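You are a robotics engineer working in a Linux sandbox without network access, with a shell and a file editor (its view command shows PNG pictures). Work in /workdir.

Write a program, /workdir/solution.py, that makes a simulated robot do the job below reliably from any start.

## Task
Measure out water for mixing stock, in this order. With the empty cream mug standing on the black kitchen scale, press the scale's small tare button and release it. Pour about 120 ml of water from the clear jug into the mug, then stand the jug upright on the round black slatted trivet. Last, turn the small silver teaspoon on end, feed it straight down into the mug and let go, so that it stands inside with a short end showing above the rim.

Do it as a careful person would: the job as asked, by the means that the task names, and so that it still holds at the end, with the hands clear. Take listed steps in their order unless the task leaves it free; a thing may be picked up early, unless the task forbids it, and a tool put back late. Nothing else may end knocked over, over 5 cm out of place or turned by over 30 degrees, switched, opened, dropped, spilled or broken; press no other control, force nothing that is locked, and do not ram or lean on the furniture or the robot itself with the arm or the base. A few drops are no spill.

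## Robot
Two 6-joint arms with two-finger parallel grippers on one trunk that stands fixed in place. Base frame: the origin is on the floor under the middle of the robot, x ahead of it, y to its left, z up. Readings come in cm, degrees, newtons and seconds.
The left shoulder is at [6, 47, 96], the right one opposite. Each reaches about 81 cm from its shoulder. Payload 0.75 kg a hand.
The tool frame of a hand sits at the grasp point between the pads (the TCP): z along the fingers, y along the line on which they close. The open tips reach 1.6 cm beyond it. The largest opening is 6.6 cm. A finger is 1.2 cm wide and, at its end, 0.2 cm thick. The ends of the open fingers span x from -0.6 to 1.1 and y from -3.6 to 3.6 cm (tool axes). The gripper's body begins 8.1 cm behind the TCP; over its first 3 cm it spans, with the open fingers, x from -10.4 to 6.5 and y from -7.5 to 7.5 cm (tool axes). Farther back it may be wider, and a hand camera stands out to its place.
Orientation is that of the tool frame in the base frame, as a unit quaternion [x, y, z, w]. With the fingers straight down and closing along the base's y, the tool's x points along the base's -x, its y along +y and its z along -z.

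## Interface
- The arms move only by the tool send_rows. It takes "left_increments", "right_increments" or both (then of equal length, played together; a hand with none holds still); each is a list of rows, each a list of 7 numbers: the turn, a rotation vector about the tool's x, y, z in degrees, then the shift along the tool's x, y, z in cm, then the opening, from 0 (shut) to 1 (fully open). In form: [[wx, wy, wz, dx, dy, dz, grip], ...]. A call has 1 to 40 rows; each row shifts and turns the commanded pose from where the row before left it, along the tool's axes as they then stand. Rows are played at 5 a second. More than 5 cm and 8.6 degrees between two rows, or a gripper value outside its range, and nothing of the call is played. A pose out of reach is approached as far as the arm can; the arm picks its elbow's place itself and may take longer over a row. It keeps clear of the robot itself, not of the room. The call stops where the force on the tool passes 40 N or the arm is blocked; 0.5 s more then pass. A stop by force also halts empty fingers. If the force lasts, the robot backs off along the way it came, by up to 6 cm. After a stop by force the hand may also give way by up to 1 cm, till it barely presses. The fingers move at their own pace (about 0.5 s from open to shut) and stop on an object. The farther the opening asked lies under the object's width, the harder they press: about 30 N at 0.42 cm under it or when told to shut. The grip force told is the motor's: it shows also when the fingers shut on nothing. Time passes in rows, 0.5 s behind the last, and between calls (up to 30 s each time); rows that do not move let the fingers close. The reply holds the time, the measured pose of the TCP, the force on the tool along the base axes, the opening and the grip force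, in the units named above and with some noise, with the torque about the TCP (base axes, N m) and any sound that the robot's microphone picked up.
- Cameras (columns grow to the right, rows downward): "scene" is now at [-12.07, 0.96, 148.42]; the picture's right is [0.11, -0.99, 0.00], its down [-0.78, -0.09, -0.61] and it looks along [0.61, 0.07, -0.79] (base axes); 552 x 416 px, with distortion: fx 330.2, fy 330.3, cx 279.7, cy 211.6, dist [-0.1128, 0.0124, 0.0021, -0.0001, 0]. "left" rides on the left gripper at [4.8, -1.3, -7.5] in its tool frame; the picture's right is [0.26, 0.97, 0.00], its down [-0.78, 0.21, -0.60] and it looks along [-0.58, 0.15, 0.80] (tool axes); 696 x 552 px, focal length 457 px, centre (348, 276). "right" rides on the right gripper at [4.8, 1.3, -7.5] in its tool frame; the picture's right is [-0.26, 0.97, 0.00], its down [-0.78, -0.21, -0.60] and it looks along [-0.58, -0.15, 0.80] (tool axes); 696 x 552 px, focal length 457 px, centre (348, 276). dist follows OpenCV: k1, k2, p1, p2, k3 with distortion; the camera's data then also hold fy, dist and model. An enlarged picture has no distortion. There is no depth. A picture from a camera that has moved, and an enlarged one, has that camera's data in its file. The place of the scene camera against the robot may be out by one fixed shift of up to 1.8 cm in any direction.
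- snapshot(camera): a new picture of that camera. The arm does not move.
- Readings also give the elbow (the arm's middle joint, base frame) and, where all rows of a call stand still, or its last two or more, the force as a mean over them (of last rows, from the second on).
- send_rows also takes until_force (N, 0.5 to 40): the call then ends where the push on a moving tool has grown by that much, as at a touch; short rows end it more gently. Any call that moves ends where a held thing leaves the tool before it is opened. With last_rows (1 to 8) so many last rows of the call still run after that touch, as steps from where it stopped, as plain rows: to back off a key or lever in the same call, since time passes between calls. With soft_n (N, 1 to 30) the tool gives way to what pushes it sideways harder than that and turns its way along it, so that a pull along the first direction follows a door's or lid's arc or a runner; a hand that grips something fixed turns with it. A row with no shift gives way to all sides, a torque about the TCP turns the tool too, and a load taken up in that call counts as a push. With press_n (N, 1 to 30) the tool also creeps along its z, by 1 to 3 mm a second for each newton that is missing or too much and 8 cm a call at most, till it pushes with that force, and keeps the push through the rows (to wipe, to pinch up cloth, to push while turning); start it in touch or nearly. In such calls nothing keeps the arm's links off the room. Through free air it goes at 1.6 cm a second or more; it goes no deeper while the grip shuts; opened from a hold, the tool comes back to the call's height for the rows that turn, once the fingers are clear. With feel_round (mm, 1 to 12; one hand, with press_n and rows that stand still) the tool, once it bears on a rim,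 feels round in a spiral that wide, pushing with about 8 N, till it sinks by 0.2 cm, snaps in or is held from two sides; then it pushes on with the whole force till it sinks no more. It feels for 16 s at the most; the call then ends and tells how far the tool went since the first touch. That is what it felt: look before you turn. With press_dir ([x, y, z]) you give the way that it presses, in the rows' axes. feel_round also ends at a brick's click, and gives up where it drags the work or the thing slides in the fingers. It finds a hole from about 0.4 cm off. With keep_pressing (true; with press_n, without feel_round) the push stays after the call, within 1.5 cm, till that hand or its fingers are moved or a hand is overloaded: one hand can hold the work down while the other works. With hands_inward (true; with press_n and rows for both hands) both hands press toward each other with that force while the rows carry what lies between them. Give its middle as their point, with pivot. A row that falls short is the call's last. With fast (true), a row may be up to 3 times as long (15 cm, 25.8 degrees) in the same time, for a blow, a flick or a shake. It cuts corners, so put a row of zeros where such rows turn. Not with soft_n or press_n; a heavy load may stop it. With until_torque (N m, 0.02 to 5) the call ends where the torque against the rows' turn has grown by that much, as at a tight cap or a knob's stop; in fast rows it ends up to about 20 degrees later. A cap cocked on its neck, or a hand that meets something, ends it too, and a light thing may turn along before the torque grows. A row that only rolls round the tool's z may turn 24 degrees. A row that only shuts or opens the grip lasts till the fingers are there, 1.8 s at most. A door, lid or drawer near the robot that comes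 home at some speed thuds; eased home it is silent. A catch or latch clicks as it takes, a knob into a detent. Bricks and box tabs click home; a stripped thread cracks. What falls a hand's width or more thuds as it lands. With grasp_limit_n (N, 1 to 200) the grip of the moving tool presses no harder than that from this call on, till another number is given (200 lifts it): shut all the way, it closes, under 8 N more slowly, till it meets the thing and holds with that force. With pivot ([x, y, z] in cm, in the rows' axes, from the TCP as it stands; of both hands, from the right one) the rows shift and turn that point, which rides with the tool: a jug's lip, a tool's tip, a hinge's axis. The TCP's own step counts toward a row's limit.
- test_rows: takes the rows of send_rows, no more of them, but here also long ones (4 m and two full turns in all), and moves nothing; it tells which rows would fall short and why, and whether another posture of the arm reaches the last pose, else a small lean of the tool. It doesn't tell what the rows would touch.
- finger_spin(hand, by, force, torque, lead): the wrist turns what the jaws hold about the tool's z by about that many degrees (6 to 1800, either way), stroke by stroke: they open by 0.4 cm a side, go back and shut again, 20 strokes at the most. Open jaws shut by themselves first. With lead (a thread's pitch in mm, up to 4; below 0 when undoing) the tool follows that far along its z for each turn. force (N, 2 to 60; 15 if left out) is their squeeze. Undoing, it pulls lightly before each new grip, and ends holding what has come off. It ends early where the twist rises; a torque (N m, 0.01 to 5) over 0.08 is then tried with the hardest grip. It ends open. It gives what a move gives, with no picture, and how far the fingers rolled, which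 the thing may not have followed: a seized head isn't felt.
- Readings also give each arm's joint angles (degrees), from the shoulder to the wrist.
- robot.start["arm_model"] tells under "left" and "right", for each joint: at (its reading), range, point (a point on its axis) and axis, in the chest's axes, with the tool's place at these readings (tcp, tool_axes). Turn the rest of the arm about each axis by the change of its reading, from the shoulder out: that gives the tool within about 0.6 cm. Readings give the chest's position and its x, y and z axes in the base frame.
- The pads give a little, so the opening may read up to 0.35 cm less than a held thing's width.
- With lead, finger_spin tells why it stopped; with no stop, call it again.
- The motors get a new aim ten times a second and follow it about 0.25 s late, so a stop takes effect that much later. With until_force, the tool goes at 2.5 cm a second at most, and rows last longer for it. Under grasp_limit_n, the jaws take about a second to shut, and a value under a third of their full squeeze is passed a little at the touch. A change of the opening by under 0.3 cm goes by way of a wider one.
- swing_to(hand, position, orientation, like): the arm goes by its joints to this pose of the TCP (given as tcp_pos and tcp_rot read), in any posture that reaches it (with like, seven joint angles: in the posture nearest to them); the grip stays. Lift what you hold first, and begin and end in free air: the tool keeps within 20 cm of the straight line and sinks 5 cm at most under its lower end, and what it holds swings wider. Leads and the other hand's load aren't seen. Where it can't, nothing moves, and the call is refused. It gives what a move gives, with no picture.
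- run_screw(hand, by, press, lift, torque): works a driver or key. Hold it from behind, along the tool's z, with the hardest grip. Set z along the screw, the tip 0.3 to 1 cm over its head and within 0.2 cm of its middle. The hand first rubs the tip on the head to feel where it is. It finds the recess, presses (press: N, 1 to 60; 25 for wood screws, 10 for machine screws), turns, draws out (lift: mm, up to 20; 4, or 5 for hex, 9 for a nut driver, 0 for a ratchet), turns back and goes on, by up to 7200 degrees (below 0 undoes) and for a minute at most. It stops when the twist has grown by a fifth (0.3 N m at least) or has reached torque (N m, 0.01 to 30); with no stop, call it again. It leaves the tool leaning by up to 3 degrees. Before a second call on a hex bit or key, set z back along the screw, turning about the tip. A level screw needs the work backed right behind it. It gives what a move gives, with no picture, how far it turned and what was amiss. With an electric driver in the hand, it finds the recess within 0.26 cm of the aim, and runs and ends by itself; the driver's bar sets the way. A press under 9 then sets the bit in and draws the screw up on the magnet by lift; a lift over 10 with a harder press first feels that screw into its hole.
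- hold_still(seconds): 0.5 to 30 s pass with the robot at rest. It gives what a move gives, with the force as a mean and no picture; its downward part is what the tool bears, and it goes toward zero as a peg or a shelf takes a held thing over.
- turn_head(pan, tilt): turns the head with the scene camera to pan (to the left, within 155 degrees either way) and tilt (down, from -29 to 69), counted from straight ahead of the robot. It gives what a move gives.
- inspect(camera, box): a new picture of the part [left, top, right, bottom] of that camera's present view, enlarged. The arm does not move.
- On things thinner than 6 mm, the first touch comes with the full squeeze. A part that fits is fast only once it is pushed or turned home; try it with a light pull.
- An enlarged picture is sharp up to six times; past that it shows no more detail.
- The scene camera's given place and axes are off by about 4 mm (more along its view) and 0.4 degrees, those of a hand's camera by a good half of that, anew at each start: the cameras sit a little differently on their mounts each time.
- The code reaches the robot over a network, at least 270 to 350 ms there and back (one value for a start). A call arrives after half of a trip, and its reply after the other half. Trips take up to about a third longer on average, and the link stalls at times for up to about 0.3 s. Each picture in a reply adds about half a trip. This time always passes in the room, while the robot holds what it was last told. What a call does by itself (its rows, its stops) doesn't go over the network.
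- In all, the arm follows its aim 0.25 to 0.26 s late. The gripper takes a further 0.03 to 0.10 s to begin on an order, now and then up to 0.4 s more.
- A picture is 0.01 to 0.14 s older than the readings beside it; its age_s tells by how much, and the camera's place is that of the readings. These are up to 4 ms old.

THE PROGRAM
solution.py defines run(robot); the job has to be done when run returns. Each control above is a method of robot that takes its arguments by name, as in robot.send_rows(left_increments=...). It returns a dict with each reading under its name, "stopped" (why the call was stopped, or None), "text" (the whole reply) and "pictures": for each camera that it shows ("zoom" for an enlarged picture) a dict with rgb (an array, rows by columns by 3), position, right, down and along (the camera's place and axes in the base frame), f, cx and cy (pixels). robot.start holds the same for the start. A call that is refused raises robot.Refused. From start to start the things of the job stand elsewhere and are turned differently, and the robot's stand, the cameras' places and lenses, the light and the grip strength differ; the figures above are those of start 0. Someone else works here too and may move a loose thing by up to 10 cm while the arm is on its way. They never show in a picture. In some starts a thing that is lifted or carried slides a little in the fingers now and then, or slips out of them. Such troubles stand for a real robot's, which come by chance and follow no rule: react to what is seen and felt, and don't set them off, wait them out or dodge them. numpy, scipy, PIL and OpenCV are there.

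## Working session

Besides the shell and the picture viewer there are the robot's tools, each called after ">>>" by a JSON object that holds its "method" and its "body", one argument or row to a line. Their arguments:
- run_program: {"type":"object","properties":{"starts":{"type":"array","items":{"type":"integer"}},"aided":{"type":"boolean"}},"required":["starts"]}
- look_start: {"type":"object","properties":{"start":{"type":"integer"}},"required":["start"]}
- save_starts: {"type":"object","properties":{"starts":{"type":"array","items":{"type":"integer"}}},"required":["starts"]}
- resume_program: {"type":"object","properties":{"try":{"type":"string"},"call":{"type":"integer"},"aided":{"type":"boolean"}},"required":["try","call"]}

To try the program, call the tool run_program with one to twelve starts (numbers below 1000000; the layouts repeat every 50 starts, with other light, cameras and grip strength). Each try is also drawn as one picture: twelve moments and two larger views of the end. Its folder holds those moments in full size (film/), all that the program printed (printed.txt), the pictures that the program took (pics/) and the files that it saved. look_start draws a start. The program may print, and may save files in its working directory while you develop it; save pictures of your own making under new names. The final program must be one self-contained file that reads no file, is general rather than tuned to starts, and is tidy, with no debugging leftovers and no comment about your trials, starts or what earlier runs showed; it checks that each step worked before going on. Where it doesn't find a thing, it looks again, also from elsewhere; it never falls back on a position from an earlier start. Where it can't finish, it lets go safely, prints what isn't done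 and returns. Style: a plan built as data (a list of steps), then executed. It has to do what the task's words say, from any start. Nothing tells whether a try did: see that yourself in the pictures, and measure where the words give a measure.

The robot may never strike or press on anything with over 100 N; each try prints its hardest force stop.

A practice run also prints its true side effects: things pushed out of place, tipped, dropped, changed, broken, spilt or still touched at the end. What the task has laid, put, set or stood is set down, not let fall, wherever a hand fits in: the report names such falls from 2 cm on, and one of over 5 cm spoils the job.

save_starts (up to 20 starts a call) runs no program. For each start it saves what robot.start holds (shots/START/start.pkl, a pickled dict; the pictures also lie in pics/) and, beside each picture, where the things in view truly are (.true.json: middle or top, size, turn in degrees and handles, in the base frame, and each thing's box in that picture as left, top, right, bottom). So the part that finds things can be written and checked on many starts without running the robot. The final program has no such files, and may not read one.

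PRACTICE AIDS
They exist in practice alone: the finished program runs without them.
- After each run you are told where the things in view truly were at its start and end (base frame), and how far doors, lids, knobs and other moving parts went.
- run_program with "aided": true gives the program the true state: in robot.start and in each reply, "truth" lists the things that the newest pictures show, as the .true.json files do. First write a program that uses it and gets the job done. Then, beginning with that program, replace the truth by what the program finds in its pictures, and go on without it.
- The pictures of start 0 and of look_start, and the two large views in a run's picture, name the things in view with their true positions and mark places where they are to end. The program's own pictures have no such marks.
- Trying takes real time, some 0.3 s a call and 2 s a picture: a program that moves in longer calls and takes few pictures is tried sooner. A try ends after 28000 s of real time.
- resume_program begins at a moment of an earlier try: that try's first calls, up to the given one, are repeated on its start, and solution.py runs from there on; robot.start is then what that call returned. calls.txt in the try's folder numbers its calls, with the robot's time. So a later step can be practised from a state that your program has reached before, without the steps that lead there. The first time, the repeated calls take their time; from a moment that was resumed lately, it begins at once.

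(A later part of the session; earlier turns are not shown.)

```bash
cd /workdir && sed -n '/=== lift the jug/,$p' runs/010_start7/log.txt | sed 's/ q \[.*\]//' | cut -c1-250
```

```text
[ 44  85.9] === lift the jug
[ 45  93.0]   right rows 25 pos [22.27, -27.85, 98.75] F [-1.0, 0.9, 6.2] w 6.58  
[ 46  94.2]   right rows 2 pos [22.1, -28.18, 97.7] F [0.3, 2.9, 4.0] w 6.58  
[ 47  94.2] fit#12 jug m=0.72 at [ 36.  -23.5  86.1] yaw -107 lean 2 moved [0.5 0.2 0.7] [1.1 2.2 1.9] ctr [ 35.4 -25.3  93.2] | water jug:[35.4, -25.2, 92.2] yaw -108.0 tilt 0 z [85.0, 99.5]
[ 48  97.3]   right rows 6 pos [26.94, -31.35, 96.13] F [-1.2, 11.4, -6.3] w 6.58  
[ 49  98.4]   right rows 1 pos [26.98, -31.38, 96.46] F [1.2, 7.9, -8.1] w 6.58  
[ 50  98.4] fit#13 jug m=0.62 at [ 36.5 -23.7  86.1] yaw -107 lean 3 moved [ 0.4 -0.2  0. ] [-0.2  0.2 -0.2] ctr [ 35.8 -25.5  93.3] | water jug:[35.4, -25.2, 92.2] yaw -108.0 tilt 0 z [85.0, 99.5]
[ 51 101.2]   right rows 4 pos [30.1, -32.3, 96.29] F [-3.3, -1.7, 5.3] w 3.2  
[ 52 102.2]   right rows 1 pos [30.29, -32.15, 95.89] F [-1.5, 2.4, 6.4] w 3.2  
[ 53 104.1]   right rows 5 pos [34.19, -33.52, 94.26] F [-5.5, -4.7, 5.7] w 3.2  
[ 54 105.2]   right rows 1 pos [34.23, -33.54, 94.28] F [-4.9, -5.6, 1.8] w 3.2  
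[ 55 106.3]   right rows 1 pos [34.25, -33.51, 94.3] F [-1.9, -6.1, 1.3] w 3.2  
[ 56 108.0]   right rows 3 pos [34.28, -33.47, 94.37] F [-3.1, -7.8, 2.1] w 0.55  
[ 57 110.2]   right rows 7 pos [34.13, -33.98, 96.78] F [2.8, 9.5, -14.8] w 0.55  
[ 58 110.2] fit#14 jug m=0.72 at [ 35.1 -25.1  86.6] yaw -107 lean 4 moved [ 0.3 -0.2 -0.3] [-0.8 -3.5  1.6] ctr [ 34.9 -26.3  93.9] | water jug:[35.0, -25.8, 94.3] yaw -106.0 tilt 3 z [86.5, 102.0]
[ 58 110.2] === pour 120 ml into the mug
[ 59 110.2] fit#15 panel m=0.75 at [37.5  6.7 85. ] yaw -0 lean 0 moved [-0. -0.  0.] [0. 0. 0.]  | kitchen scale:[37.5, 7.0, 85.9] yaw -90.0 tilt 0 z [85.0, 86.8]
[ 60 110.2] fit#16 mug m=0.46 at [39.4  6.7 86.8] yaw -0 lean 0 moved [0.1 0.  0. ] [0. 0. 0.]  | mug:[39.3, 5.2, 91.5] yaw -90.0 tilt 0 z [86.8, 96.3]
[ 61 119.7]   right rows 28 pos [43.08, -10.06, 112.87] F [-6.9, -15.8, -8.7] w 0.47  
[ 62 119.7] weigh 0
[ 63 119.7] fit#17 mug m=0.55 at [39.4  6.7 86.8] yaw -0 lean 0 moved [-0. -0.  0.] [0. 0. 0.]  | mug:[39.3, 5.2, 91.5] yaw -90.0 tilt 0 z [86.8, 96.3]
[ 64 119.7] fit#18 jug m=0.64 at [40.4 -8.  99.1] yaw -80 lean 33 moved [-0.2 -0.1 -0.5] [-5.2  1.2  0.6] ctr [ 40.5  -5.4 106. ] | water jug:[40.2, -4.8, 106.2] yaw -79.0 tilt 33 z [95.0, 117.4]
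[ 65 123.9]   right rows 5 pos [43.82, -8.5, 110.19] F [0.3, 1.5, 0.6] w 0.47  
[ 66 123.9] weigh 0
[ 67 123.9] fit#19 mug m=0.55 at [39.3  6.7 86.8] yaw -0 lean 0 moved [-0. -0.  0.] [0. 0. 0.]  | mug:[39.3, 5.2, 91.5] yaw -90.0 tilt 0 z [86.8, 96.3]
[ 68 123.9] fit#20 jug m=0.69 at [41.8 -8.2 96. ] yaw -79 lean 40 moved [-0.1 -0.1 -0.1] [-0.8  0.3  0.7] ctr [ 41.4  -4.8 102.6] | water jug:[41.3, -4.3, 102.6] yaw -79.0 tilt 40 z [91.4, 113.9]
[ 69 127.7]   right rows 3 pos [43.58, -7.85, 109.43] F [-3.1, -6.9, -2.4] w 0.47  
[ 70 127.7] weigh 0
[ 71 127.7] fit#21 mug m=0.54 at [39.3  6.7 86.8] yaw -0 lean 0 moved [0. 0. 0.] [0. 0. 0.]  | mug:[39.3, 5.2, 91.5] yaw -90.0 tilt 0 z [86.8, 96.3]
[ 72 127.7] fit#22 jug m=0.59 at [42.2 -8.8 95.2] yaw -80 lean 46 moved [0.  0.1 0. ] [0.  0.1 0.1] ctr [ 41.4  -4.8 101.5] | water jug:[41.3, -4.3, 101.5] yaw -80.0 tilt 46 z [90.2, 112.8]
[ 73 131.6]   right rows 3 pos [43.17, -6.83, 110.14] F [-5.5, -17.2, -6.0] w 0.47  
[ 74 131.6] weigh 0
[ 75 133.3]   right rows 1 pos [43.21, -6.68, 110.14] F [-7.1, -16.2, -6.3] w 0.47  
[ 76 133.3] weigh 0
[ 77 134.9]   right rows 1 pos [43.28, -6.57, 110.5] F [-7.0, -16.2, -7.1] w 0.47  
[ 78 134.9] weigh 0
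[ 79 136.5]   right rows 1 pos [43.3, -6.55, 110.53] F [-4.4, -12.1, -4.7] w 0.47  
[ 80 136.5] weigh 0
[ 81 138.2]   right rows 1 pos [43.31, -6.22, 110.67] F [-6.5, -16.8, -7.0] w 0.47  
[ 82 138.2] weigh 0
[ 83 139.9]   right rows 1 pos [43.17, -6.08, 110.62] F [-4.8, -16.5, -6.9] w 0.47  
[ 84 139.9] weigh 8
[ 85 141.5]   right rows 1 pos [43.07, -5.77, 110.6] F [-6.0, -16.7, -6.4] w 0.47  
[ 86 141.5] weigh 20
[ 87 143.2]   right rows 1 pos [43.11, -5.65, 110.92] F [-5.9, -16.9, -6.0] w 0.47  
[ 88 143.2] weigh 33
[ 89 144.9]   right rows 1 pos [43.12, -5.62, 110.97] F [-5.7, -16.5, -5.8] w 0.47  
[ 90 144.9] weigh 44
[ 91 146.6]   right rows 1 pos [43.13, -5.31, 111.35] F [-5.8, -17.1, -6.9] w 0.47  
[ 92 146.6] weigh 60
[ 93 148.3]   right rows 1 pos [42.94, -5.16, 111.28] F [-3.6, -13.1, -4.3] w 0.47  
[ 94 148.3] weigh 73
[ 95 150.0]   right rows 1 pos [42.94, -5.07, 111.28] F [-4.3, -8.8, -4.2] w 0.47  
[ 96 150.0] weigh 85
[ 97 151.7]   right rows 1 pos [42.95, -5.05, 111.3] F [-5.7, -14.7, -5.9] w 0.47  
[ 98 151.7] weigh 96
[ 99 153.3]   right rows 1 pos [42.95, -5.13, 111.39] F [-5.0, -17.2, -7.6] w 0.47  
[100 153.3] weigh 109
[101 155.4]   right rows 3 pos [43.5, -6.57, 109.05] F [6.0, 17.1, -4.1] w 0.47  
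[103 157.8] weigh 169
[104 164.0]   right rows 24 pos [46.33, -22.38, 98.66] F [6.2, 9.3, -8.7] w 0.47  
[104 164.0] === stand the jug on the trivet
[105 164.0] fit#23 trivet m=0.60 at [ 58.  -22.8  85. ] yaw -18 lean 0 moved [-0.1  0.   0. ] [0. 0. 0.]  | trivet:[58.0, -22.4, 85.9] yaw 82.0 tilt 0 z [85.0, 86.8]
[106 168.7]   right rows 15 pos [58.23, -32.78, 100.45] F [-12.8, -6.5, -0.4] w 0.47  
[107 168.7] fit#24 jug m=0.73 at [ 57.2 -23.2  90.4] yaw -95 lean 2 moved [-0.2 -0.6  0.1] [-0.6  0.1  0.1] ctr [ 57.2 -25.1  97.6] | water jug:[57.5, -24.5, 97.7] yaw -95.0 tilt 1 z [90.3, 105.2]
[108 168.7] fit#25 trivet m=0.66 at [ 58.  -22.8  85. ] yaw -18 lean 0 moved [-0. -0.  0.] [0. 0. 0.]  | trivet:[58.0, -22.4, 85.9] yaw 82.0 tilt 0 z [85.0, 86.8]
[109 172.0]   right rows 4 pos [58.91, -32.43, 98.65] F [-12.1, -8.4, 1.1] w 0.47  
[110 174.3]   right rows 7 pos [59.16, -31.95, 97.06] F [-3.0, -4.2, 5.8] w 0.47  
[111 176.0]   right rows 3 pos [59.11, -31.8, 97.05] F [-5.3, -4.0, 4.5] w 3.17  
[112 178.2]   right rows 7 pos [50.39, -30.98, 97.17] F [11.9, 6.6, -7.7] w 3.17  
[113 185.6]   right rows 32 pos [27.81, -45.25, 116.89] F [2.8, 1.5, -7.1] w 3.17  
[114 185.6] fit#26 jug m=0.72 at [ 58.5 -22.6  86.8] yaw -95 lean 0 moved [ 0. -0.  0.] [ 0.   0.  -0.1] ctr [ 58.4 -24.3  94. ] | water jug:[58.7, -23.7, 94.0] yaw -95.0 tilt 0 z [86.8, 101.3]
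[114 185.6] === pick up the teaspoon
[115 185.6] fit#27 panel m=0.75 at [37.5  6.7 85. ] yaw -0 lean 0 moved [-0.  0. -0.] [ 0.  0. -0.]  | kitchen scale:[37.5, 7.0, 85.9] yaw -90.0 tilt 0 z [85.0, 86.8]
[116 185.6] fit#28 mug m=0.44 at [39.4  6.7 86.8] yaw -0 lean 0 moved [0.1 0.  0. ] [0. 0. 0.]  | mug:[39.3, 5.2, 91.5] yaw -90.0 tilt 0 z [86.8, 96.3]
[120 189.9] fit#29 spoon m=0.67 at [40.6 29.3 85. ] yaw -129 lean 0 moved [0.8 0.7 0. ] [ 0.   0.  -1.6] ctr [40.6 29.3 85.7] | teaspoon:[40.5, 29.7, 85.7] yaw -129.0 tilt 0 z [85.0, 86.4]
[121 197.6]   left rows 22 pos [43.79, 33.18, 95.19] F [2.5, 0.1, 5.8] w 4.5  
[122 198.7]   left rows 1 pos [43.52, 32.99, 94.56] F [1.9, -0.3, 5.9] w 4.5  
[123 198.7] fit#30 spoon m=0.61 at [40.  30.1 84.8] yaw -129 lean 1 moved [-0.6  0.8 -0.2] [-0.6 -0.4  0.3] ctr [40.1 30.1 85.5] | teaspoon:[40.5, 29.7, 85.7] yaw -129.0 tilt 0 z [85.0, 86.4]
[124 201.6]   left rows 6 pos [43.0, 33.44, 89.4] F [1.5, -2.1, 7.2] w 4.5  
[125 202.6]   left rows 1 pos [42.94, 33.84, 89.21] F [3.7, -2.0, 4.7] w 4.5  
[126 203.7]   left rows 1 pos [42.74, 33.91, 89.18] F [-13.0, 4.8, -1.9] w 4.5  
[127 203.7] fit#31 spoon m=0.64 at [40.2 29.8 84.8] yaw -129 lean 1 moved [ 0.2 -0.3 -0.1] [-0.3  0.1 -0.1] ctr [40.2 29.8 85.5] | teaspoon:[40.5, 29.7, 85.7] yaw -129.0 tilt 0 z [85.0, 86.4]
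[128 205.8]   left rows 2 pos [43.38, 33.38, 87.6] F [1.0, 0.0, 6.1] w 2.6  
[129 206.9]   left rows 1 pos [43.34, 33.35, 87.38] F [3.7, -0.1, 5.7] w 2.6  
[130 209.0]   left rows 6 pos [43.39, 33.35, 86.65] F [4.4, 0.5, 22.3] w 2.68  
[131 210.7]   left rows 3 pos [43.21, 33.55, 86.62] F [-7.4, 5.2, 19.4] w 0.78  
[132 212.6]   left rows 5 pos [42.93, 33.53, 87.34] F [-3.8, 2.9, -7.3] w 0.78  
[132 212.6] === stand the teaspoon in the mug
[133 212.6] weigh 111
[134 222.1]   left rows 40 pos [37.97, 11.22, 109.22] F [14.7, -6.8, 1.7] w 0.78  
[135 226.3]   left rows 17 pos [38.92, 7.64, 112.44] F [1.3, -2.0, 4.7] w 0.75  
[136 227.6]   left rows 2 pos [39.14, 7.51, 110.35] F [0.9, -2.0, 6.0] w 0.75  
[137 228.7]   left rows 1 pos [39.28, 7.55, 110.22] F [-8.9, 3.0, 1.1] w 0.75  
[138 229.8]   left rows 1 pos [39.24, 7.54, 110.17] F [-10.4, 5.7, -2.7] w 0.75  
[139 229.8] fit#32 mug m=0.44 at [39.3  6.6 86.8] yaw -0 lean 0 moved [-0.1 -0.   0. ] [0. 0. 0.]  | mug:[39.3, 5.2, 91.5] yaw -90.0 tilt 0 z [86.8, 96.3]
[140 229.8] fit#33 spoon m=0.65 at [ 39.    5.9 105.4] yaw 100 lean 86 moved [-0.3 -0.3 -0.1] [-1.3 -3.5 -0.3] ctr [ 38.9   6.6 105.4] | teaspoon:[39.3, 7.2, 105.2] yaw 78.0 tilt 88 z [98.2, 112.2]
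[141 232.9]   left rows 2 pos [39.61, 7.87, 110.58] F [-11.0, 5.8, 0.7] w 0.75  
[142 232.9] fit#34 mug m=0.43 at [39.3  6.7 86.8] yaw -0 lean 0 moved [0. 0. 0.] [0. 0. 0.]  | mug:[39.3, 5.2, 91.5] yaw -90.0 tilt 0 z [86.8, 96.3]
[143 232.9] fit#35 spoon m=0.62 at [ 39.5   5.9 105.9] yaw 8 lean 90 moved [ 0.  -0.1  0. ] [-1.6  0.3  0.1] ctr [ 39.4   6.5 105.9] | teaspoon:[39.7, 7.2, 105.7] yaw -47.0 tilt 92 z [98.7, 112.7]
[144 237.2]   left rows 8 pos [39.8, 7.82, 106.49] F [-0.3, -2.4, 5.9] w 0.75  
[145 239.8]   left rows 9 pos [39.71, 8.05, 99.68] F [1.3, -1.9, 7.0] w 0.75  
[146 240.9]   left rows 1 pos [39.65, 8.08, 99.65] F [-1.8, 0.0, 7.6] w 0.78  
[147 242.6]   left rows 3 pos [39.59, 8.1, 99.36] F [1.4, -0.8, 4.1] w 2.96  
[148 244.7]   left rows 6 pos [39.39, 16.79, 97.43] F [11.5, -6.0, -8.8] w 2.96  
[149 252.6]   left rows 35 pos [27.68, 45.6, 116.66] F [2.5, -0.1, -7.1] w 2.96  
[150 252.6] weigh 134
```

View /workdir/runs/010_start7/film.png

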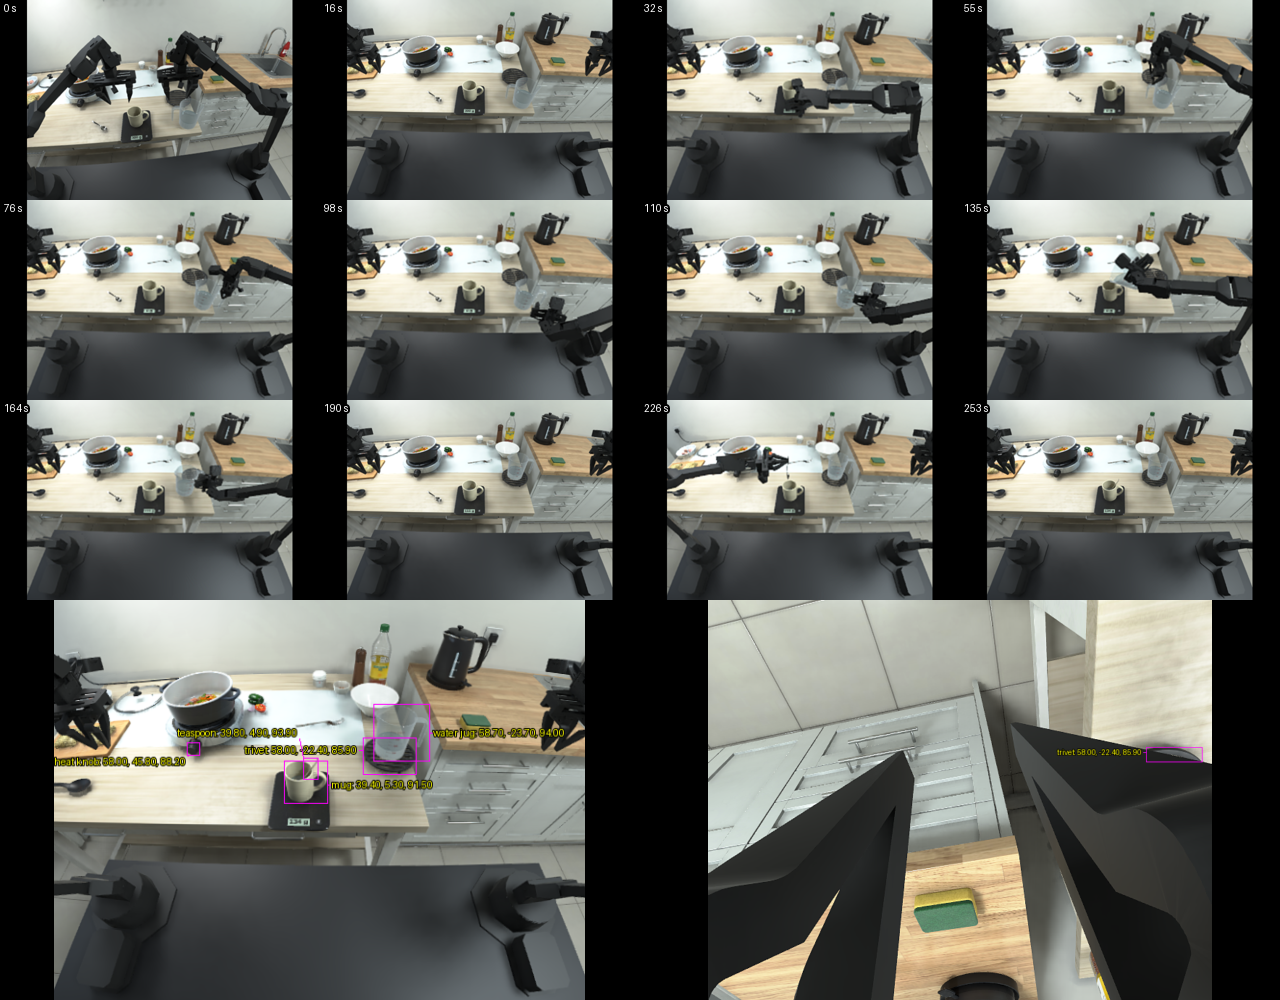

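```bash
cd /workdir && ls && wc -l src/* && cat src/00_head.py src/10_geom.py src/40_arm.py src/50_cell.py
```

```text
build.sh
dev
pics
runs
shots
solution.py
src
start0
   18 src/00_head.py
   72 src/10_geom.py
  153 src/20_view.py
  125 src/30_shapes.py
  185 src/40_arm.py
   43 src/50_cell.py
  132 src/60_find.py
  367 src/70_job.py
   36 src/80_plan.py
 1131 total
"""Tares the scale, pours 120 ml into the mug, stands the jug on the trivet and the teaspoon in the mug.

Things are found by fitting their outlines to edges in the pictures. Frames are 4 x 4 matrices in the base
frame; lengths are in cm and angles in degrees.
"""
import re
from collections import Counter, namedtuple
from functools import cached_property
from itertools import product

import cv2
import numpy as np
from scipy.spatial.transform import Rotation


class Trouble(Exception):
    """A step did not work out."""

# ---------------------------------------------------------------- frames


def shift(x=0.0, y=0.0, z=0.0):
    frame = np.eye(4)
    frame[:3, 3] = x, y, z
    return frame


def turn(vector):
    """The frame turned by a rotation vector given in degrees."""
    frame = np.eye(4)
    frame[:3, :3] = cv2.Rodrigues(np.radians(np.asarray(vector, float)))[0]
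    return frame


def turn_x(angle):
    return turn([angle, 0, 0])


def turn_y(angle):
    return turn([0, angle, 0])


def turn_z(angle):
    return turn([0, 0, angle])


def place(frame):
    return frame[:3, 3]


def carry(frame, points):
    return np.asarray(points, float) @ frame[:3, :3].T + place(frame)


def inverse(frame):
    return np.linalg.inv(frame)


def turn_between(first, second):
    """The rotation vector, in the first frame's axes, that leads to the second."""
    return Rotation.from_matrix(first[:3, :3].T @ second[:3, :3]).as_rotvec(degrees=True)


def distance(first, second):
    return float(np.linalg.norm(place(first) - place(second)))


def heading(frame):
    return float(np.degrees(np.arctan2(frame[1, 0], frame[0, 0])))


def lean(frame):
    return float(np.degrees(np.arccos(np.clip(frame[2, 2], -1, 1))))


def wrap(angle):
    return (angle + 180.0) % 360.0 - 180.0


def unit(vectors):
    return vectors / (np.linalg.norm(vectors, axis=-1, keepdims=True) + 1e-9)


def between(first, second, step, swing):
    """Frames on the straight way to the second, at most step cm and swing degrees apart."""
    vector = turn_between(first, second)
    count = int(np.ceil(max(distance(first, second) / step, np.linalg.norm(vector) / swing, 1)))
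    way = place(second) - place(first)
    return [shift(*(way * k / count)) @ first @ turn(vector * k / count) for k in range(1, count + 1)]

# ---------------------------------------------------------------- arms

SHOULDERS = {"left": np.array([6.0, 47.0, 96.0]), "right": np.array([6.0, -47.0, 96.0])}
JOINT_SIGNS = {"left": np.array([-1, 1, 1, -1, 1, -1]), "right": np.ones(6)}
JOINT_LOW = np.array([-175.0, -104.0, 2.0, -175.0, 0.0, -175.0])
JOINT_HIGH = np.array([175.0, 70.0, 178.0, 175.0, 126.0, 175.0])
UPPER_ARM, FOREARM, HAND, ELBOW_OFFSET = 30.59, 30.0, 20.0, 11.25
FULL_OPENING = 6.6
FINGERTIP = 1.6
FINGERS_DOWN = turn_y(180)
TRAVEL_HEIGHT = TABLE + 18.5


def arm_frames(side, joints):
    """The frames of elbow and tool at these joint angles."""
    base, shoulder, elbow, roll, pitch, spin = joints
    upper = shift(*SHOULDERS[side]) @ turn_z(base) @ turn_y(shoulder + ELBOW_OFFSET) @ shift(z=UPPER_ARM)
    lower = upper @ turn_y(elbow - ELBOW_OFFSET)
    return lower, lower @ shift(z=FOREARM) @ turn_z(roll) @ turn_y(pitch) @ turn_z(spin) @ shift(z=HAND)


def joints_for(side, tool, near=None):
    """Joint angles for a tool frame, counted on from those near; the elbow is stretched if it is too far."""
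    wrist = carry(tool, [0, 0, -HAND]) - SHOULDERS[side]
    span = np.clip(np.linalg.norm(wrist), 1.0, UPPER_ARM + FOREARM)
    base = np.degrees(np.arctan2(wrist[1], wrist[0]))
    slope = np.degrees(np.arctan2(np.hypot(wrist[0], wrist[1]), wrist[2]))
    upper = slope - np.degrees(np.arccos(min(1, (UPPER_ARM**2 + span**2 - FOREARM**2) / (2 * UPPER_ARM * span))))
    lower = slope + np.degrees(np.arccos(min(1, (FOREARM**2 + span**2 - UPPER_ARM**2) / (2 * FOREARM * span))))
    rest = (turn_z(base) @ turn_y(lower)).T[:3, :3] @ tool[:3, :3]
    wrist_angles = np.degrees([np.arctan2(rest[1, 2], rest[0, 2]), np.arccos(np.clip(rest[2, 2], -1, 1)),
                               np.arctan2(rest[2, 1], -rest[2, 0])])
    joints = np.array([base, upper - ELBOW_OFFSET, lower - upper + ELBOW_OFFSET, *wrist_angles])
    return joints if near is None else near + wrap(joints - near)


def joint_room(side, way, joints=None):
    """The least room, in degrees, to a joint's limit, a straight wrist or a stretched elbow on a way."""
    room = np.inf
    for tool in way:
        joints = joints_for(side, tool, joints)
        room = min(room, (joints - JOINT_LOW).min(), (JOINT_HIGH - joints).min(),
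                   joints[4] - 8, (joints[2] - ELBOW_OFFSET - 8) / 2)
    return float(room)


def box(xs, ys, zs):
    return np.array([(x, y, z) for x in xs for y in ys for z in zs], float)


def finger_hulls(opening):
    """The corners of both fingers, in tool axes."""
    finger = np.vstack([box((-0.6, 0.8), (0, 0.2), (FINGERTIP,)), box((-3.0, 2.6), (0.3, 2.9), (-5.2,))])
    return [(finger + [0, opening / 2, 0]) * [1, side, 1] for side in (1, -1)]


def hand_hulls(opening):
    """The corners of the fingers, their rail, the two cameras and the wrist, in tool axes."""
    return finger_hulls(opening) + [box((-3.0, 3.0), (-7.5, 7.5), (-8.1, -11.0)),
                                    box((-3.0, 2.6), (-2.9 - opening / 2, 2.9 + opening / 2), (-5.2, -8.1)),
                                    box((3.0, 6.5), (-2.0, 2.0), (-7.0, -10.5)),
                                    box((-10.4, -3.0), (-2.2, 2.2), (-9.0, -13.0)),
                                    box((-3.5, 3.5), (-3.0, 3.0), (-11.0, -23.0))]


def hand_points(opening):
    """Corners of the gripper and points halfway between them, in tool axes."""
    return np.vstack([np.unique(((hull[:, None] + hull) / 2).reshape(-1, 3), axis=0) for hull in hand_hulls(opening)])


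def lift_needed(points, obstacles, gap):
    """How far points must rise to keep a gap from upright cylinders, each (middle, radius, top)."""
    lift = -np.inf
    for middle, radius, top in obstacles:
        beside = np.maximum(np.linalg.norm(points[:, :2] - middle[:2], axis=1) - radius, 0)
        near = beside < gap
        lift = (top + np.sqrt(gap**2 - beside[near]**2) - points[near, 2]).max(initial=lift)
    return float(lift)


def clearance(points, obstacles):
    """The least distance from points to the obstacles."""
    return min(np.hypot(np.maximum(np.linalg.norm(points[:, :2] - middle[:2], axis=1) - radius, 0),
                        np.maximum(points[:, 2] - top, 0)).min() for middle, radius, top in obstacles)


def level(top):
    """An obstacle that fills the room up to that height."""
    return np.zeros(3), np.inf, top


def hopping(way, points, obstacles, gap):
    """The way, raised smoothly wherever points that ride on it would come too near an obstacle."""
    lifts = np.array([max(lift_needed(carry(frame, points), obstacles, gap), 0) for frame in way])
    index = np.arange(len(way))
    lifts = (lifts - 1.2 * np.abs(index[:, None] - index)).max(1)
    return [shift(z=lift) @ frame for lift, frame in zip(lifts, way)]


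class Arm:
    """One arm. Moves are counted from the measured pose, so the arm's lag never makes it overshoot."""

    def __init__(self, cell, side):
        self.cell, self.side = cell, side
        self.opening = self.width

    def reading(self, name):
        return self.cell.readings[f"{self.side}_{name}"]

    @property
    def tool(self):
        frame = shift(*self.reading("tcp_pos"))
        frame[:3, :3] = Rotation.from_quat(self.reading("tcp_rot")).as_matrix()
        return frame

    @property
    def joints(self):
        return np.delete(self.reading("joint angles"), 2) * JOINT_SIGNS[self.side]

    @property
    def width(self):
        return self.reading("width")

    def hulls(self):
        elbow, tool = arm_frames(self.side, self.joints)[0], self.tool
        limb = box((-3.5, 3.5), (-3.5, 3.5), (-3.5, 3.5))
        ends = [SHOULDERS[self.side], place(elbow), carry(tool, [0, 0, -HAND])]
        links = [np.vstack([limb + first, limb + second]) for first, second in zip(ends, ends[1:])]
        return [carry(tool, hull) for hull in hand_hulls(self.width)] + links

    def play(self, way, **options):
        """Sends one row for each frame of the way; tells why the robot stopped, or None."""
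        rows, last = [], self.tool
        grip = float(np.clip(self.opening / FULL_OPENING, 0, 1))
        for frame in way:
            rows.append([*map(float, turn_between(last, frame)), *map(float, place(inverse(last) @ frame)), grip])
            last = frame
        for first in range(0, len(rows), 40):
            rows_now = {f"{self.side}_increments": rows[first:first + 40]}
            stopped = self.cell.call("send_rows", **rows_now, **options)["stopped"]
            if stopped:
                return stopped
        return None

    def route(self, goals, step, swing):
        way = [self.tool]
        for goal in goals:
            way += between(way[-1], goal, step, swing)
        return way[1:]

    def move(self, *goals, step=2.5, swing=6.0):
        """Goes straight through the goals in free air."""
        stopped = self.play(self.route(goals, step, swing))
        if stopped:
            raise Trouble(f"the {self.side} arm was stopped: {stopped}")

    def settle(self, goal, within=0.2, tries=3, step=1.0, swing=3.0):
        """Goes to the goal and makes up for what the soft joints fall short by."""
        for _ in range(tries):
            if distance(self.tool, goal) < within and np.linalg.norm(turn_between(self.tool, goal)) < 4 * within:
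                return
            self.move(goal, step=step, swing=swing)

    def travel(self, goal, load=None):
        """Goes to the goal joint by joint, high above the worktop, and then straight down to it."""
        points = hand_points(FULL_OPENING) if load is None else np.vstack([hand_points(self.width), load])
        start, end = (self.joints, joints_for(self.side, goal))
        count = int(np.abs(end - start).max() / 7) + 1
        way = [arm_frames(self.side, start + (end - start) * k / count)[1] for k in range(count + 1)]
        self.move(*hopping(way, points, [level(TRAVEL_HEIGHT)], 1.0), goal, step=3.0, swing=8.0)

    def stand_by(self):
        """Lets go, backs off along the fingers and goes to wait beside the scene."""
        rest = shift(28, np.sign(SHOULDERS[self.side][1]) * 45, 117) @ FINGERS_DOWN
        if lift_needed(carry(self.tool, hand_points(self.width)), [level(TRAVEL_HEIGHT)], 1.0) > 0:
            if self.opening < 3:
                self.grip(3.0)
            self.move(self.tool @ shift(z=-9), step=1.5)
        if distance(self.tool, rest) > 4:
            self.travel(rest)

    def grip(self, opening):
        self.opening = opening
        self.play([self.tool] * 3)


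# ---------------------------------------------------------------- the robot and its cameras

HEAD_POSES = [(0, 52), (14, 47), (-14, 57)]


class Cell:
    """The robot with its newest readings, its arms and its cameras."""

    def __init__(self, robot):
        self.robot, self.readings = robot, robot.start
        self.left, self.right = Arm(self, "left"), Arm(self, "right")
        self.eye_too_high = 0.0
        self.wide = None

    def call(self, name, **arguments):
        try:
            reply = getattr(self.robot, name)(**arguments)
        except self.robot.Refused as refusal:
            raise Trouble(f"{name} was refused: {refusal}") from refusal
        if "left_tcp_pos" in reply:
            self.readings = reply
        return reply

    def scene_view(self, picture):
        view = View(picture, self.left.hulls() + self.right.hulls())
        view.eye = view.eye - [0, 0, self.eye_too_high]
        return view

    def overview(self, pan, tilt):
        self.call("turn_head", pan=pan, tilt=tilt)
        self.wide = self.scene_view(self.call("snapshot", camera="scene")["pictures"]["scene"])

    def zoom(self, point, radius):
        """An enlarged picture from the scene camera of what lies within the radius of the point."""
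        reach = min(radius * self.wide.pixels_per_cm(point), self.wide.size[1] / 2 - 2) * np.array([4 / 3, 1])
        middle = np.clip(self.wide.project(point), reach, self.wide.size - reach)
        corners = [int(value) for value in (*(middle - reach), *(middle + reach))]
        return self.scene_view(self.call("inspect", camera="scene", box=corners)["pictures"]["zoom"])

    def hand_view(self, arm):
        picture = self.call("snapshot", camera=arm.side)["pictures"][arm.side]
        return View(picture, [carry(arm.tool, hull) for hull in finger_hulls(arm.width)])
```

```bash
cd /workdir && cat src/70_job.py src/80_plan.py
```

```text
# ---------------------------------------------------------------- the job

WATER = 120
JUG_BAR, JUG_CORNER = np.array([9.65, 0, 9.0]), np.array([8.7, 0, 12.8])
JUG_GRIP = shift(*JUG_BAR) @ turn_z(90) @ turn_y(-72) @ FINGERS_DOWN @ shift(z=0.9)
JUG_SKIN = np.vstack([curve([JUG_LIP, (-6.2, 0, 12.5), (-5.8, 0, 11), (-JUG_FOOT, 0, 0)], 0.5)[0],
                      *[ring(JUG_FOOT + height / JUG_HEIGHT, height, FULL_TURN[::3]) for height in range(0, 15, 2)]])
SPOON_PINCH = np.array([-4.7, 0, 0])


def rating(side, way, obstacles, opening):
    """How comfortable a way of the tool is: the less of joint room and clearance, up to a limit."""
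    points = hand_points(opening)
    return min(joint_room(side, way), 6 * min(clearance(carry(tool, points), obstacles) for tool in way), 22)


def facing(frame, yaw):
    """An upright frame at the same place with that heading."""
    return shift(*place(frame)) @ turn_z(yaw)


def around(frame, point, yaw):
    """The frame turned about the vertical through a point."""
    return shift(*point) @ turn_z(yaw) @ shift(*-point) @ frame


class Job:
    """Where the things are, and the steps that work on them."""

    def __init__(self, robot):
        self.cell = Cell(robot)
        self.left, self.right = self.cell.left, self.cell.right
        self.scale = self.mug = self.jug = self.trivet = self.spoon = None
        self.jug_in_hand = self.spoon_in_hand = None
        self.presses = 0
        self.poured = None

    # ------------------------------------------------------------ looking

    def mug_room(self):
        """The mug as obstacles, with room for its handle on any side."""
        foot = place(self.mug)
        return [(foot, radius, foot[2] + MUG_HEIGHT - lower) for radius, lower in ((MUG_RADIUS, 0), (6.2, 1.3), (7.7, 2.5))]

    def jug_room(self):
        top = place(self.jug)[2] + JUG_HEIGHT
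        return [(place(self.jug), JUG_RIM + 1, top), (carry(self.jug, [8, 0, 0]), 2.5, top)]

    def low_room(self):
        ends = [(carry(self.scale, [x, 0, 0]), 10.0, TABLE + SCALE_HEIGHT) for x in (-4, 4)]
        return [*ends, (place(self.trivet), TRIVET_RADIUS, TABLE + TRIVET_HEIGHT), level(TABLE)]

    def find_scale(self):
        """Finds the scale and the mug. The scale's known size tells the scene camera's true height."""
        scale = find(self.cell, SCALE, self.scale)
        error = place(scale)[2] - TABLE
        self.cell.eye_too_high += error
        self.scale = shift(z=-error) @ scale
        self.mug = self.scale @ MUG_ON_SCALE
        self.find_mug()

    def find_mug(self):
        mug = confirm(self.cell, MUG, self.mug)
        if mug is None:
            raise Trouble("the mug is not seen on the scale")
        self.mug = mug

    def weigh(self):
        display = place(self.scale @ DISPLAY)
        for _ in range(3):
            view = self.cell.zoom(display, 5)
            grams = read_display(view, self.scale)
            if grams is None:
                grams = read_display(view, locate(view, display_outline, self.scale, (0, 0, 2, 1, 1, 0.5), display)[0])
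            if grams is not None:
                return grams
        raise Trouble("the scale's display cannot be read")

    def survey(self):
        self.clear_hands()
        self.find_scale()
        self.jug = find(self.cell, JUG, self.jug)
        self.trivet = find(self.cell, TRIVET, self.trivet)

    def clear_hands(self):
        """Takes the empty hands out of the way, open."""
        for arm, load in ((self.left, self.spoon_in_hand), (self.right, self.jug_in_hand)):
            if load is None:
                arm.stand_by()

    # ------------------------------------------------------------ the tare button

    def tare(self):
        def way_of(choice):
            return [shift(z=height) @ self.scale @ choice[1] for height in (16, 0)]

        presses = [(arm, BUTTON @ turn_z(yaw) @ turn_y(-22) @ FINGERS_DOWN @ shift(-0.45, 0, -FINGERTIP))
                   for arm in (self.left, self.right) for yaw in (0, -15, 15)]
        arm, press = max(presses, key=lambda choice: rating(choice[0].side, way_of(choice), self.mug_room() + self.jug_room(), 0))
        arm.opening = 0
        arm.travel(shift(z=7) @ self.scale @ press)
        scale = self.scale
        for height, doubt in ((7, 1.0), (2.5, 0.4)):
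            arm.settle(shift(z=height) @ scale @ press)
            scale = sight(self.cell, arm, panel_outline, scale, place(BUTTON), 0.42, doubt)
        arm.settle(shift(z=1.0) @ scale @ press, within=0.15)
        arm.move(shift(z=-0.7 - 0.3 * min(self.presses, 3)) @ scale @ press, step=0.3)
        self.presses += 1
        arm.move(shift(z=8) @ arm.tool)
        arm.stand_by()
        self.find_scale()
        grams = self.weigh()
        if abs(grams) > 1:
            raise Trouble(f"the scale shows {grams} g after the press")

    # ------------------------------------------------------------ the jug

    def grip_rating(self, jug):
        grip = jug @ JUG_GRIP
        way = [grip @ shift(z=-12), grip, shift(z=6) @ grip]
        return rating("right", way, self.mug_room(), 3)

    def turn_jug(self):
        """Turns the jug where it stands, by the top of its handle, till the hand can take the handle from the side."""
        if self.jug_in_hand is not None:
            return
        self.jug = find(self.cell, JUG, self.jug)
        best = max(range(-105, -84, 5), key=lambda yaw: self.grip_rating(facing(self.jug, yaw)))
        for _ in range(3):
            if -120 < heading(self.jug) < -70 and self.grip_rating(self.jug) > self.grip_rating(facing(self.jug, best)) / 2:
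                return
            self.swing_handle(best)
            self.jug = find(self.cell, JUG, self.jug)
        raise Trouble("the jug's handle does not come round")

    def swing_handle(self, yaw):
        def comfort(choice):
            flip, pinch, sweep = choice
            way = [self.jug @ turn_z(angle) @ pinch for angle in np.linspace(0, sweep, 14)]
            way = [shift(z=8) @ way[0], *way]
            return min(rating("right", way, self.mug_room(), 4), 12) - abs(sweep) / 90 - 3 * (flip == 0)

        arm, short = self.right, wrap(yaw - heading(self.jug))
        choices = [(flip, shift(*JUG_CORNER) @ turn_z(flip) @ FINGERS_DOWN, sweep)
                   for flip in (180, 0) for sweep in (short, short - 360 * np.sign(short))]
        _, pinch, sweep = max(choices, key=comfort)
        arm.opening = FULL_OPENING
        arm.travel(shift(z=7) @ self.jug @ pinch)
        jug = self.jug
        for height, doubt in ((7, 1.0), (3.5, 0.4)):
            arm.settle(shift(z=height) @ jug @ pinch)
            jug = sight(self.cell, arm, jug_outline, jug, JUG_CORNER, 0.33, doubt)
        arm.opening = 4.5
        arm.settle(jug @ pinch)
        arm.grip(0)
        if not 1.2 < arm.width < 3:
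            raise Trouble("the fingers missed the top of the jug's handle")
        start = shift(z=0.5) @ arm.tool
        axis = carry(jug, [0, 0, JUG_CORNER[2]])
        arm.move(*[around(start, axis, angle) for angle in np.linspace(0, sweep, int(abs(sweep) / 4) + 2)])
        arm.grip(4.5)
        arm.stand_by()

    def lift_jug(self):
        if self.jug_in_hand is not None:
            return
        arm, jug = self.right, self.jug
        arm.opening = FULL_OPENING
        arm.travel(jug @ shift(-1.5) @ JUG_GRIP @ shift(z=-13))
        for inward, back, doubt in ((1.5, 13, 1.0), (0, 7.5, 0.5)):
            arm.settle(jug @ shift(-inward) @ JUG_GRIP @ shift(z=-back))
            jug = sight(self.cell, arm, jug_outline, jug, JUG_BAR, 0.3, doubt)
        arm.opening = 3.2
        arm.settle(jug @ JUG_GRIP @ shift(z=-4.5))
        arm.settle(jug @ JUG_GRIP)
        arm.grip(0)
        if not 0.3 < arm.width < 1.5:
            raise Trouble("the fingers missed the jug's handle")
        self.jug_in_hand = inverse(arm.tool) @ self.jug
        self.carry_jug(shift(z=4) @ self.jug @ turn_y(4), step=0.5)
        self.see_jug_in_hand(1.0)

    def held_jug(self):
        if self.right.width < 0.15:
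            raise Trouble("the jug has left the hand")
        return self.right.tool @ self.jug_in_hand

    def carry_jug(self, *goals, step=1.2, swing=3.0):
        self.right.move(*[goal @ inverse(self.jug_in_hand) for goal in goals], step=step, swing=swing)

    def see_jug_in_hand(self, doubt):
        """Measures how the jug hangs in the hand; tells how far its lip was from where it was thought to be."""
        guess = self.held_jug()
        view = self.cell.zoom(carry(guess, [0, 0, JUG_HEIGHT / 2]), 14)
        spread = doubt * np.array([4, 4, 4, 1, 1, 1])
        jug, match = locate(view, jug_outline, guess, spread, carry(guess, JUG_BAR))
        if match < 0.33:
            raise Trouble("the jug is not seen in the hand")
        self.jug_in_hand = inverse(self.right.tool) @ jug
        return np.linalg.norm(carry(jug, JUG_LIP) - carry(guess, JUG_LIP))

    def tilted_jug(self, yaw, tilt, back=0.3, gap=1.6):
        """The tilted jug with its lip that far short of the mug's middle, as low as leaves a gap."""
        frame = facing(self.mug, yaw) @ shift(back, 0, MUG_HEIGHT + 2.5) @ turn_y(-tilt) @ shift(*-JUG_LIP)
        lift = lift_needed(carry(frame, JUG_SKIN), self.mug_room() + self.low_room(), gap)
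        return shift(z=max(lift, 0)) @ frame

    def bring_jug(self, *goals):
        """Carries the jug through the goals, over whatever is in the way."""
        way = [self.held_jug()]
        for goal in goals:
            way += between(way[-1], goal, 1.2, 2.5)
        self.carry_jug(*hopping(way, JUG_SKIN, self.mug_room() + self.low_room(), 2.5)[1:], step=2.0, swing=4.0)

    def pour(self):
        if self.poured is not None:
            return

        def stations(yaw):
            return [self.tilted_jug(yaw, tilt, back, 3.0) for tilt, back in ((0, 13), (15, 8), (28, 3), (36, 0.3))]

        def room(yaw):
            way = stations(yaw) + [self.tilted_jug(yaw, tilt) for tilt in (55, 68)]
            return joint_room("right", [jug @ inverse(JUG_GRIP) for jug in way])

        self.find_scale()
        yaw = max(range(-100, -59, 5), key=room)
        self.bring_jug(*stations(yaw))
        try:
            self.poured = self.meter_water(yaw, 36.0)
        finally:
            self.carry_jug(*stations(yaw)[::-1])

    def meter_water(self, yaw, tilt):
        """Tilts the jug by the scale's reading, slower as the amount nears; gives the grams at rest."""
        grams = self.weigh()
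        while grams < WATER - 5:
            before, then, flowing = grams, self.cell.readings["time_s"], False
            rate, start = 0.0, grams
            while grams + 1.8 * rate < WATER:
                if tilt > 85:
                    raise Trouble("the jug gives no more water")
                if grams - start < 2:
                    if tilt < 50:
                        self.find_mug()
                        self.see_jug_in_hand(0.5)
                    tilt += 5 if tilt < 48 else 1.0
                else:
                    wanted = np.clip((WATER - grams) / 6, 2, 8)
                    tilt += np.clip(0.07 * wanted + 0.12 * (wanted - rate), -1, 1.2)
                self.carry_jug(self.tilted_jug(yaw, tilt), swing=2.0)
                grams, now = self.weigh(), self.cell.readings["time_s"]
                rate, before, then = (grams - before) / (now - then), grams, now
            tilt -= 9
            self.carry_jug(self.tilted_jug(yaw, tilt), swing=4.0)
            self.cell.call("hold_still", seconds=1.5)
            grams = self.weigh()
        return grams

    def stand_jug(self):
        def goal_at(yaw):
            return shift(z=TRIVET_HEIGHT) @ facing(self.trivet, yaw)

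        def comfort(yaw):
            grip = goal_at(yaw) @ JUG_GRIP
            return rating("right", [shift(z=4) @ grip, grip, grip @ shift(z=-9)], self.mug_room(), 3) - abs(yaw + 95) / 20

        arm = self.right
        for _ in range(4):
            known, self.trivet = self.trivet, find(self.cell, TRIVET, self.trivet)
            goal = goal_at(max(range(-125, -79, 5), key=comfort))
            if distance(known, self.trivet) < 1.5 and distance(self.held_jug(), shift(z=3) @ goal) < 2.5:
                break
            self.bring_jug(shift(z=3) @ goal)
            self.see_jug_in_hand(0.7)
        self.carry_jug(shift(z=1.5) @ goal, step=0.6)
        self.carry_jug(shift(z=-1.0) @ goal, step=0.4)
        arm.grip(3.2)
        self.jug, self.jug_in_hand = goal, None
        arm.stand_by()
        self.jug = find(self.cell, JUG, goal)
        if distance(self.jug, goal) > TRIVET_RADIUS - JUG_FOOT:
            raise Trouble("the jug does not stand on the trivet")

    # ------------------------------------------------------------ the teaspoon

    def pick_spoon(self):
        if self.spoon_in_hand is not None:
            return

        def pinch_of(flip, forward, aside):
            return shift(*SPOON_PINCH) @ turn([aside, -forward, 0]) @ turn_z(flip) @ FINGERS_DOWN @ shift(z=-FINGERTIP)

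        def comfort(choice):
            way = [shift(z=height) @ self.spoon @ pinch_of(*choice) for height in (9, 0)]
            room = rating("left", way, self.mug_room() + self.jug_room(), 3)
            return min(room, 15) - 5 * (choice[0] != 0) - (abs(choice[1]) + abs(choice[2])) / 5

        arm = self.left
        self.find_scale()
        spoon = self.spoon = find(self.cell, SPOON, self.spoon)
        pinch = pinch_of(*max(product((0, 180), (0, 10, -10), (0, 10, -10)), key=comfort))
        arm.opening = 4.5
        arm.travel(shift(z=8) @ spoon @ pinch)
        for height, doubt in ((8, 0.8), (3, 0.4)):
            arm.settle(shift(z=height) @ spoon @ pinch)
            spoon = sight(self.cell, arm, spoon_outline, spoon, SPOON_PINCH, 0.48, doubt)
        arm.opening = 2.6
        arm.settle(shift(z=1.0) @ spoon @ pinch)
        arm.move(shift(z=-0.7) @ spoon @ pinch, step=0.3)
        arm.grip(0)
        self.spoon_in_hand = inverse(pinch)
        arm.move(shift(z=3) @ arm.tool, step=0.6)
        if not 0.3 < arm.width < 1.2:
            raise Trouble("the fingers missed the teaspoon")

    def held_spoon(self):
        if self.left.width < 0.15:
            raise Trouble("the teaspoon has left the hand")
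        return self.left.tool @ self.spoon_in_hand

    def feed_spoon(self):
        def on_end(yaw, height):
            """The spoon bowl down over the mug's middle, its tip that high above the mug's foot."""
            return facing(self.mug, yaw) @ shift(z=height) @ turn_y(90) @ turn_z(0) @ shift(-SPOON_TIP[0], 0, -0.7)

        def tool_at(yaw, height):
            return on_end(yaw, height) @ inverse(self.spoon_in_hand)

        def comfort(yaw):
            way = [tool_at(yaw, MUG_HEIGHT + 3), tool_at(yaw, MUG_FLOOR), tool_at(yaw, MUG_FLOOR) @ shift(z=-6)]
            return rating("left", way, self.jug_room(), 3) - abs(yaw - 95) / 10

        arm, before = self.left, self.weigh()
        yaw = max(range(70, 126, 5), key=comfort)
        arm.travel(tool_at(yaw, MUG_HEIGHT + 3), carry(self.spoon_in_hand, SPOON_SHAPE))
        for doubt in (1.0, 0.5, 0.5, 0.5):
            arm.settle(tool_at(yaw, MUG_HEIGHT + 2.5))
            self.find_mug()
            guess = self.held_spoon()
            spoon, match = locate(self.cell.zoom(place(guess), 10), spoon_outline, guess,
                                  doubt * np.array([4, 4, 4, 1.2, 1.2, 0.6]), carry(guess, SPOON_PINCH))
            if match < 0.4:
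                raise Trouble("the teaspoon is not seen in the hand")
            self.spoon_in_hand = inverse(arm.tool) @ spoon
            if np.linalg.norm(carry(spoon, SPOON_TIP) - carry(on_end(yaw, MUG_HEIGHT + 2.5), SPOON_TIP)) < 0.6:
                break
        arm.move(tool_at(yaw, MUG_HEIGHT - 2), step=0.6)
        arm.settle(tool_at(yaw, MUG_FLOOR + 0.3), tries=2, step=0.8)
        arm.grip(3.0)
        self.spoon = self.spoon_in_hand = None
        arm.stand_by()
        if self.weigh() - before < 5:
            raise Trouble("the scale does not bear the teaspoon")

    # ------------------------------------------------------------ after trouble

    def recover(self):
        if self.right.width < 0.15:
            self.jug_in_hand = None
        if self.left.width < 0.15:
            self.spoon_in_hand = None
        self.clear_hands()

    def give_up(self):
        self.recover()

# ---------------------------------------------------------------- the plan

Step = namedtuple("Step", "title action back")  # after trouble, the plan goes back by that many steps
PLAN = [
    Step("find the things", Job.survey, 0),
    Step("tare the scale", Job.tare, 1),
    Step("turn the jug's handle towards the hand", Job.turn_jug, 0),
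    Step("lift the jug", Job.lift_jug, 1),
    Step("pour 120 ml into the mug", Job.pour, 2),
    Step("stand the jug on the trivet", Job.stand_jug, 3),
    Step("pick up the teaspoon", Job.pick_spoon, 0),
    Step("stand the teaspoon in the mug", Job.feed_spoon, 1),
]
TRIES = 5


def run(robot):
    job, failures, index = Job(robot), Counter(), 0
    while index < len(PLAN):
        step = PLAN[index]
        try:
            if failures["unsettled"]:
                failures["unsettled"] = 0
                job.recover()
            step.action(job)
            index += 1
        except Trouble as trouble:
            print(f"{step.title}: {trouble}")
            failures.update([step.title, "unsettled"])
            if failures[step.title] == TRIES:
                job.give_up()
                print("Not done: " + "; ".join(step.title for step in PLAN[index:]))
                return
            index -= step.back
    print(f"Done, with {job.poured} g of water in the mug.")
```

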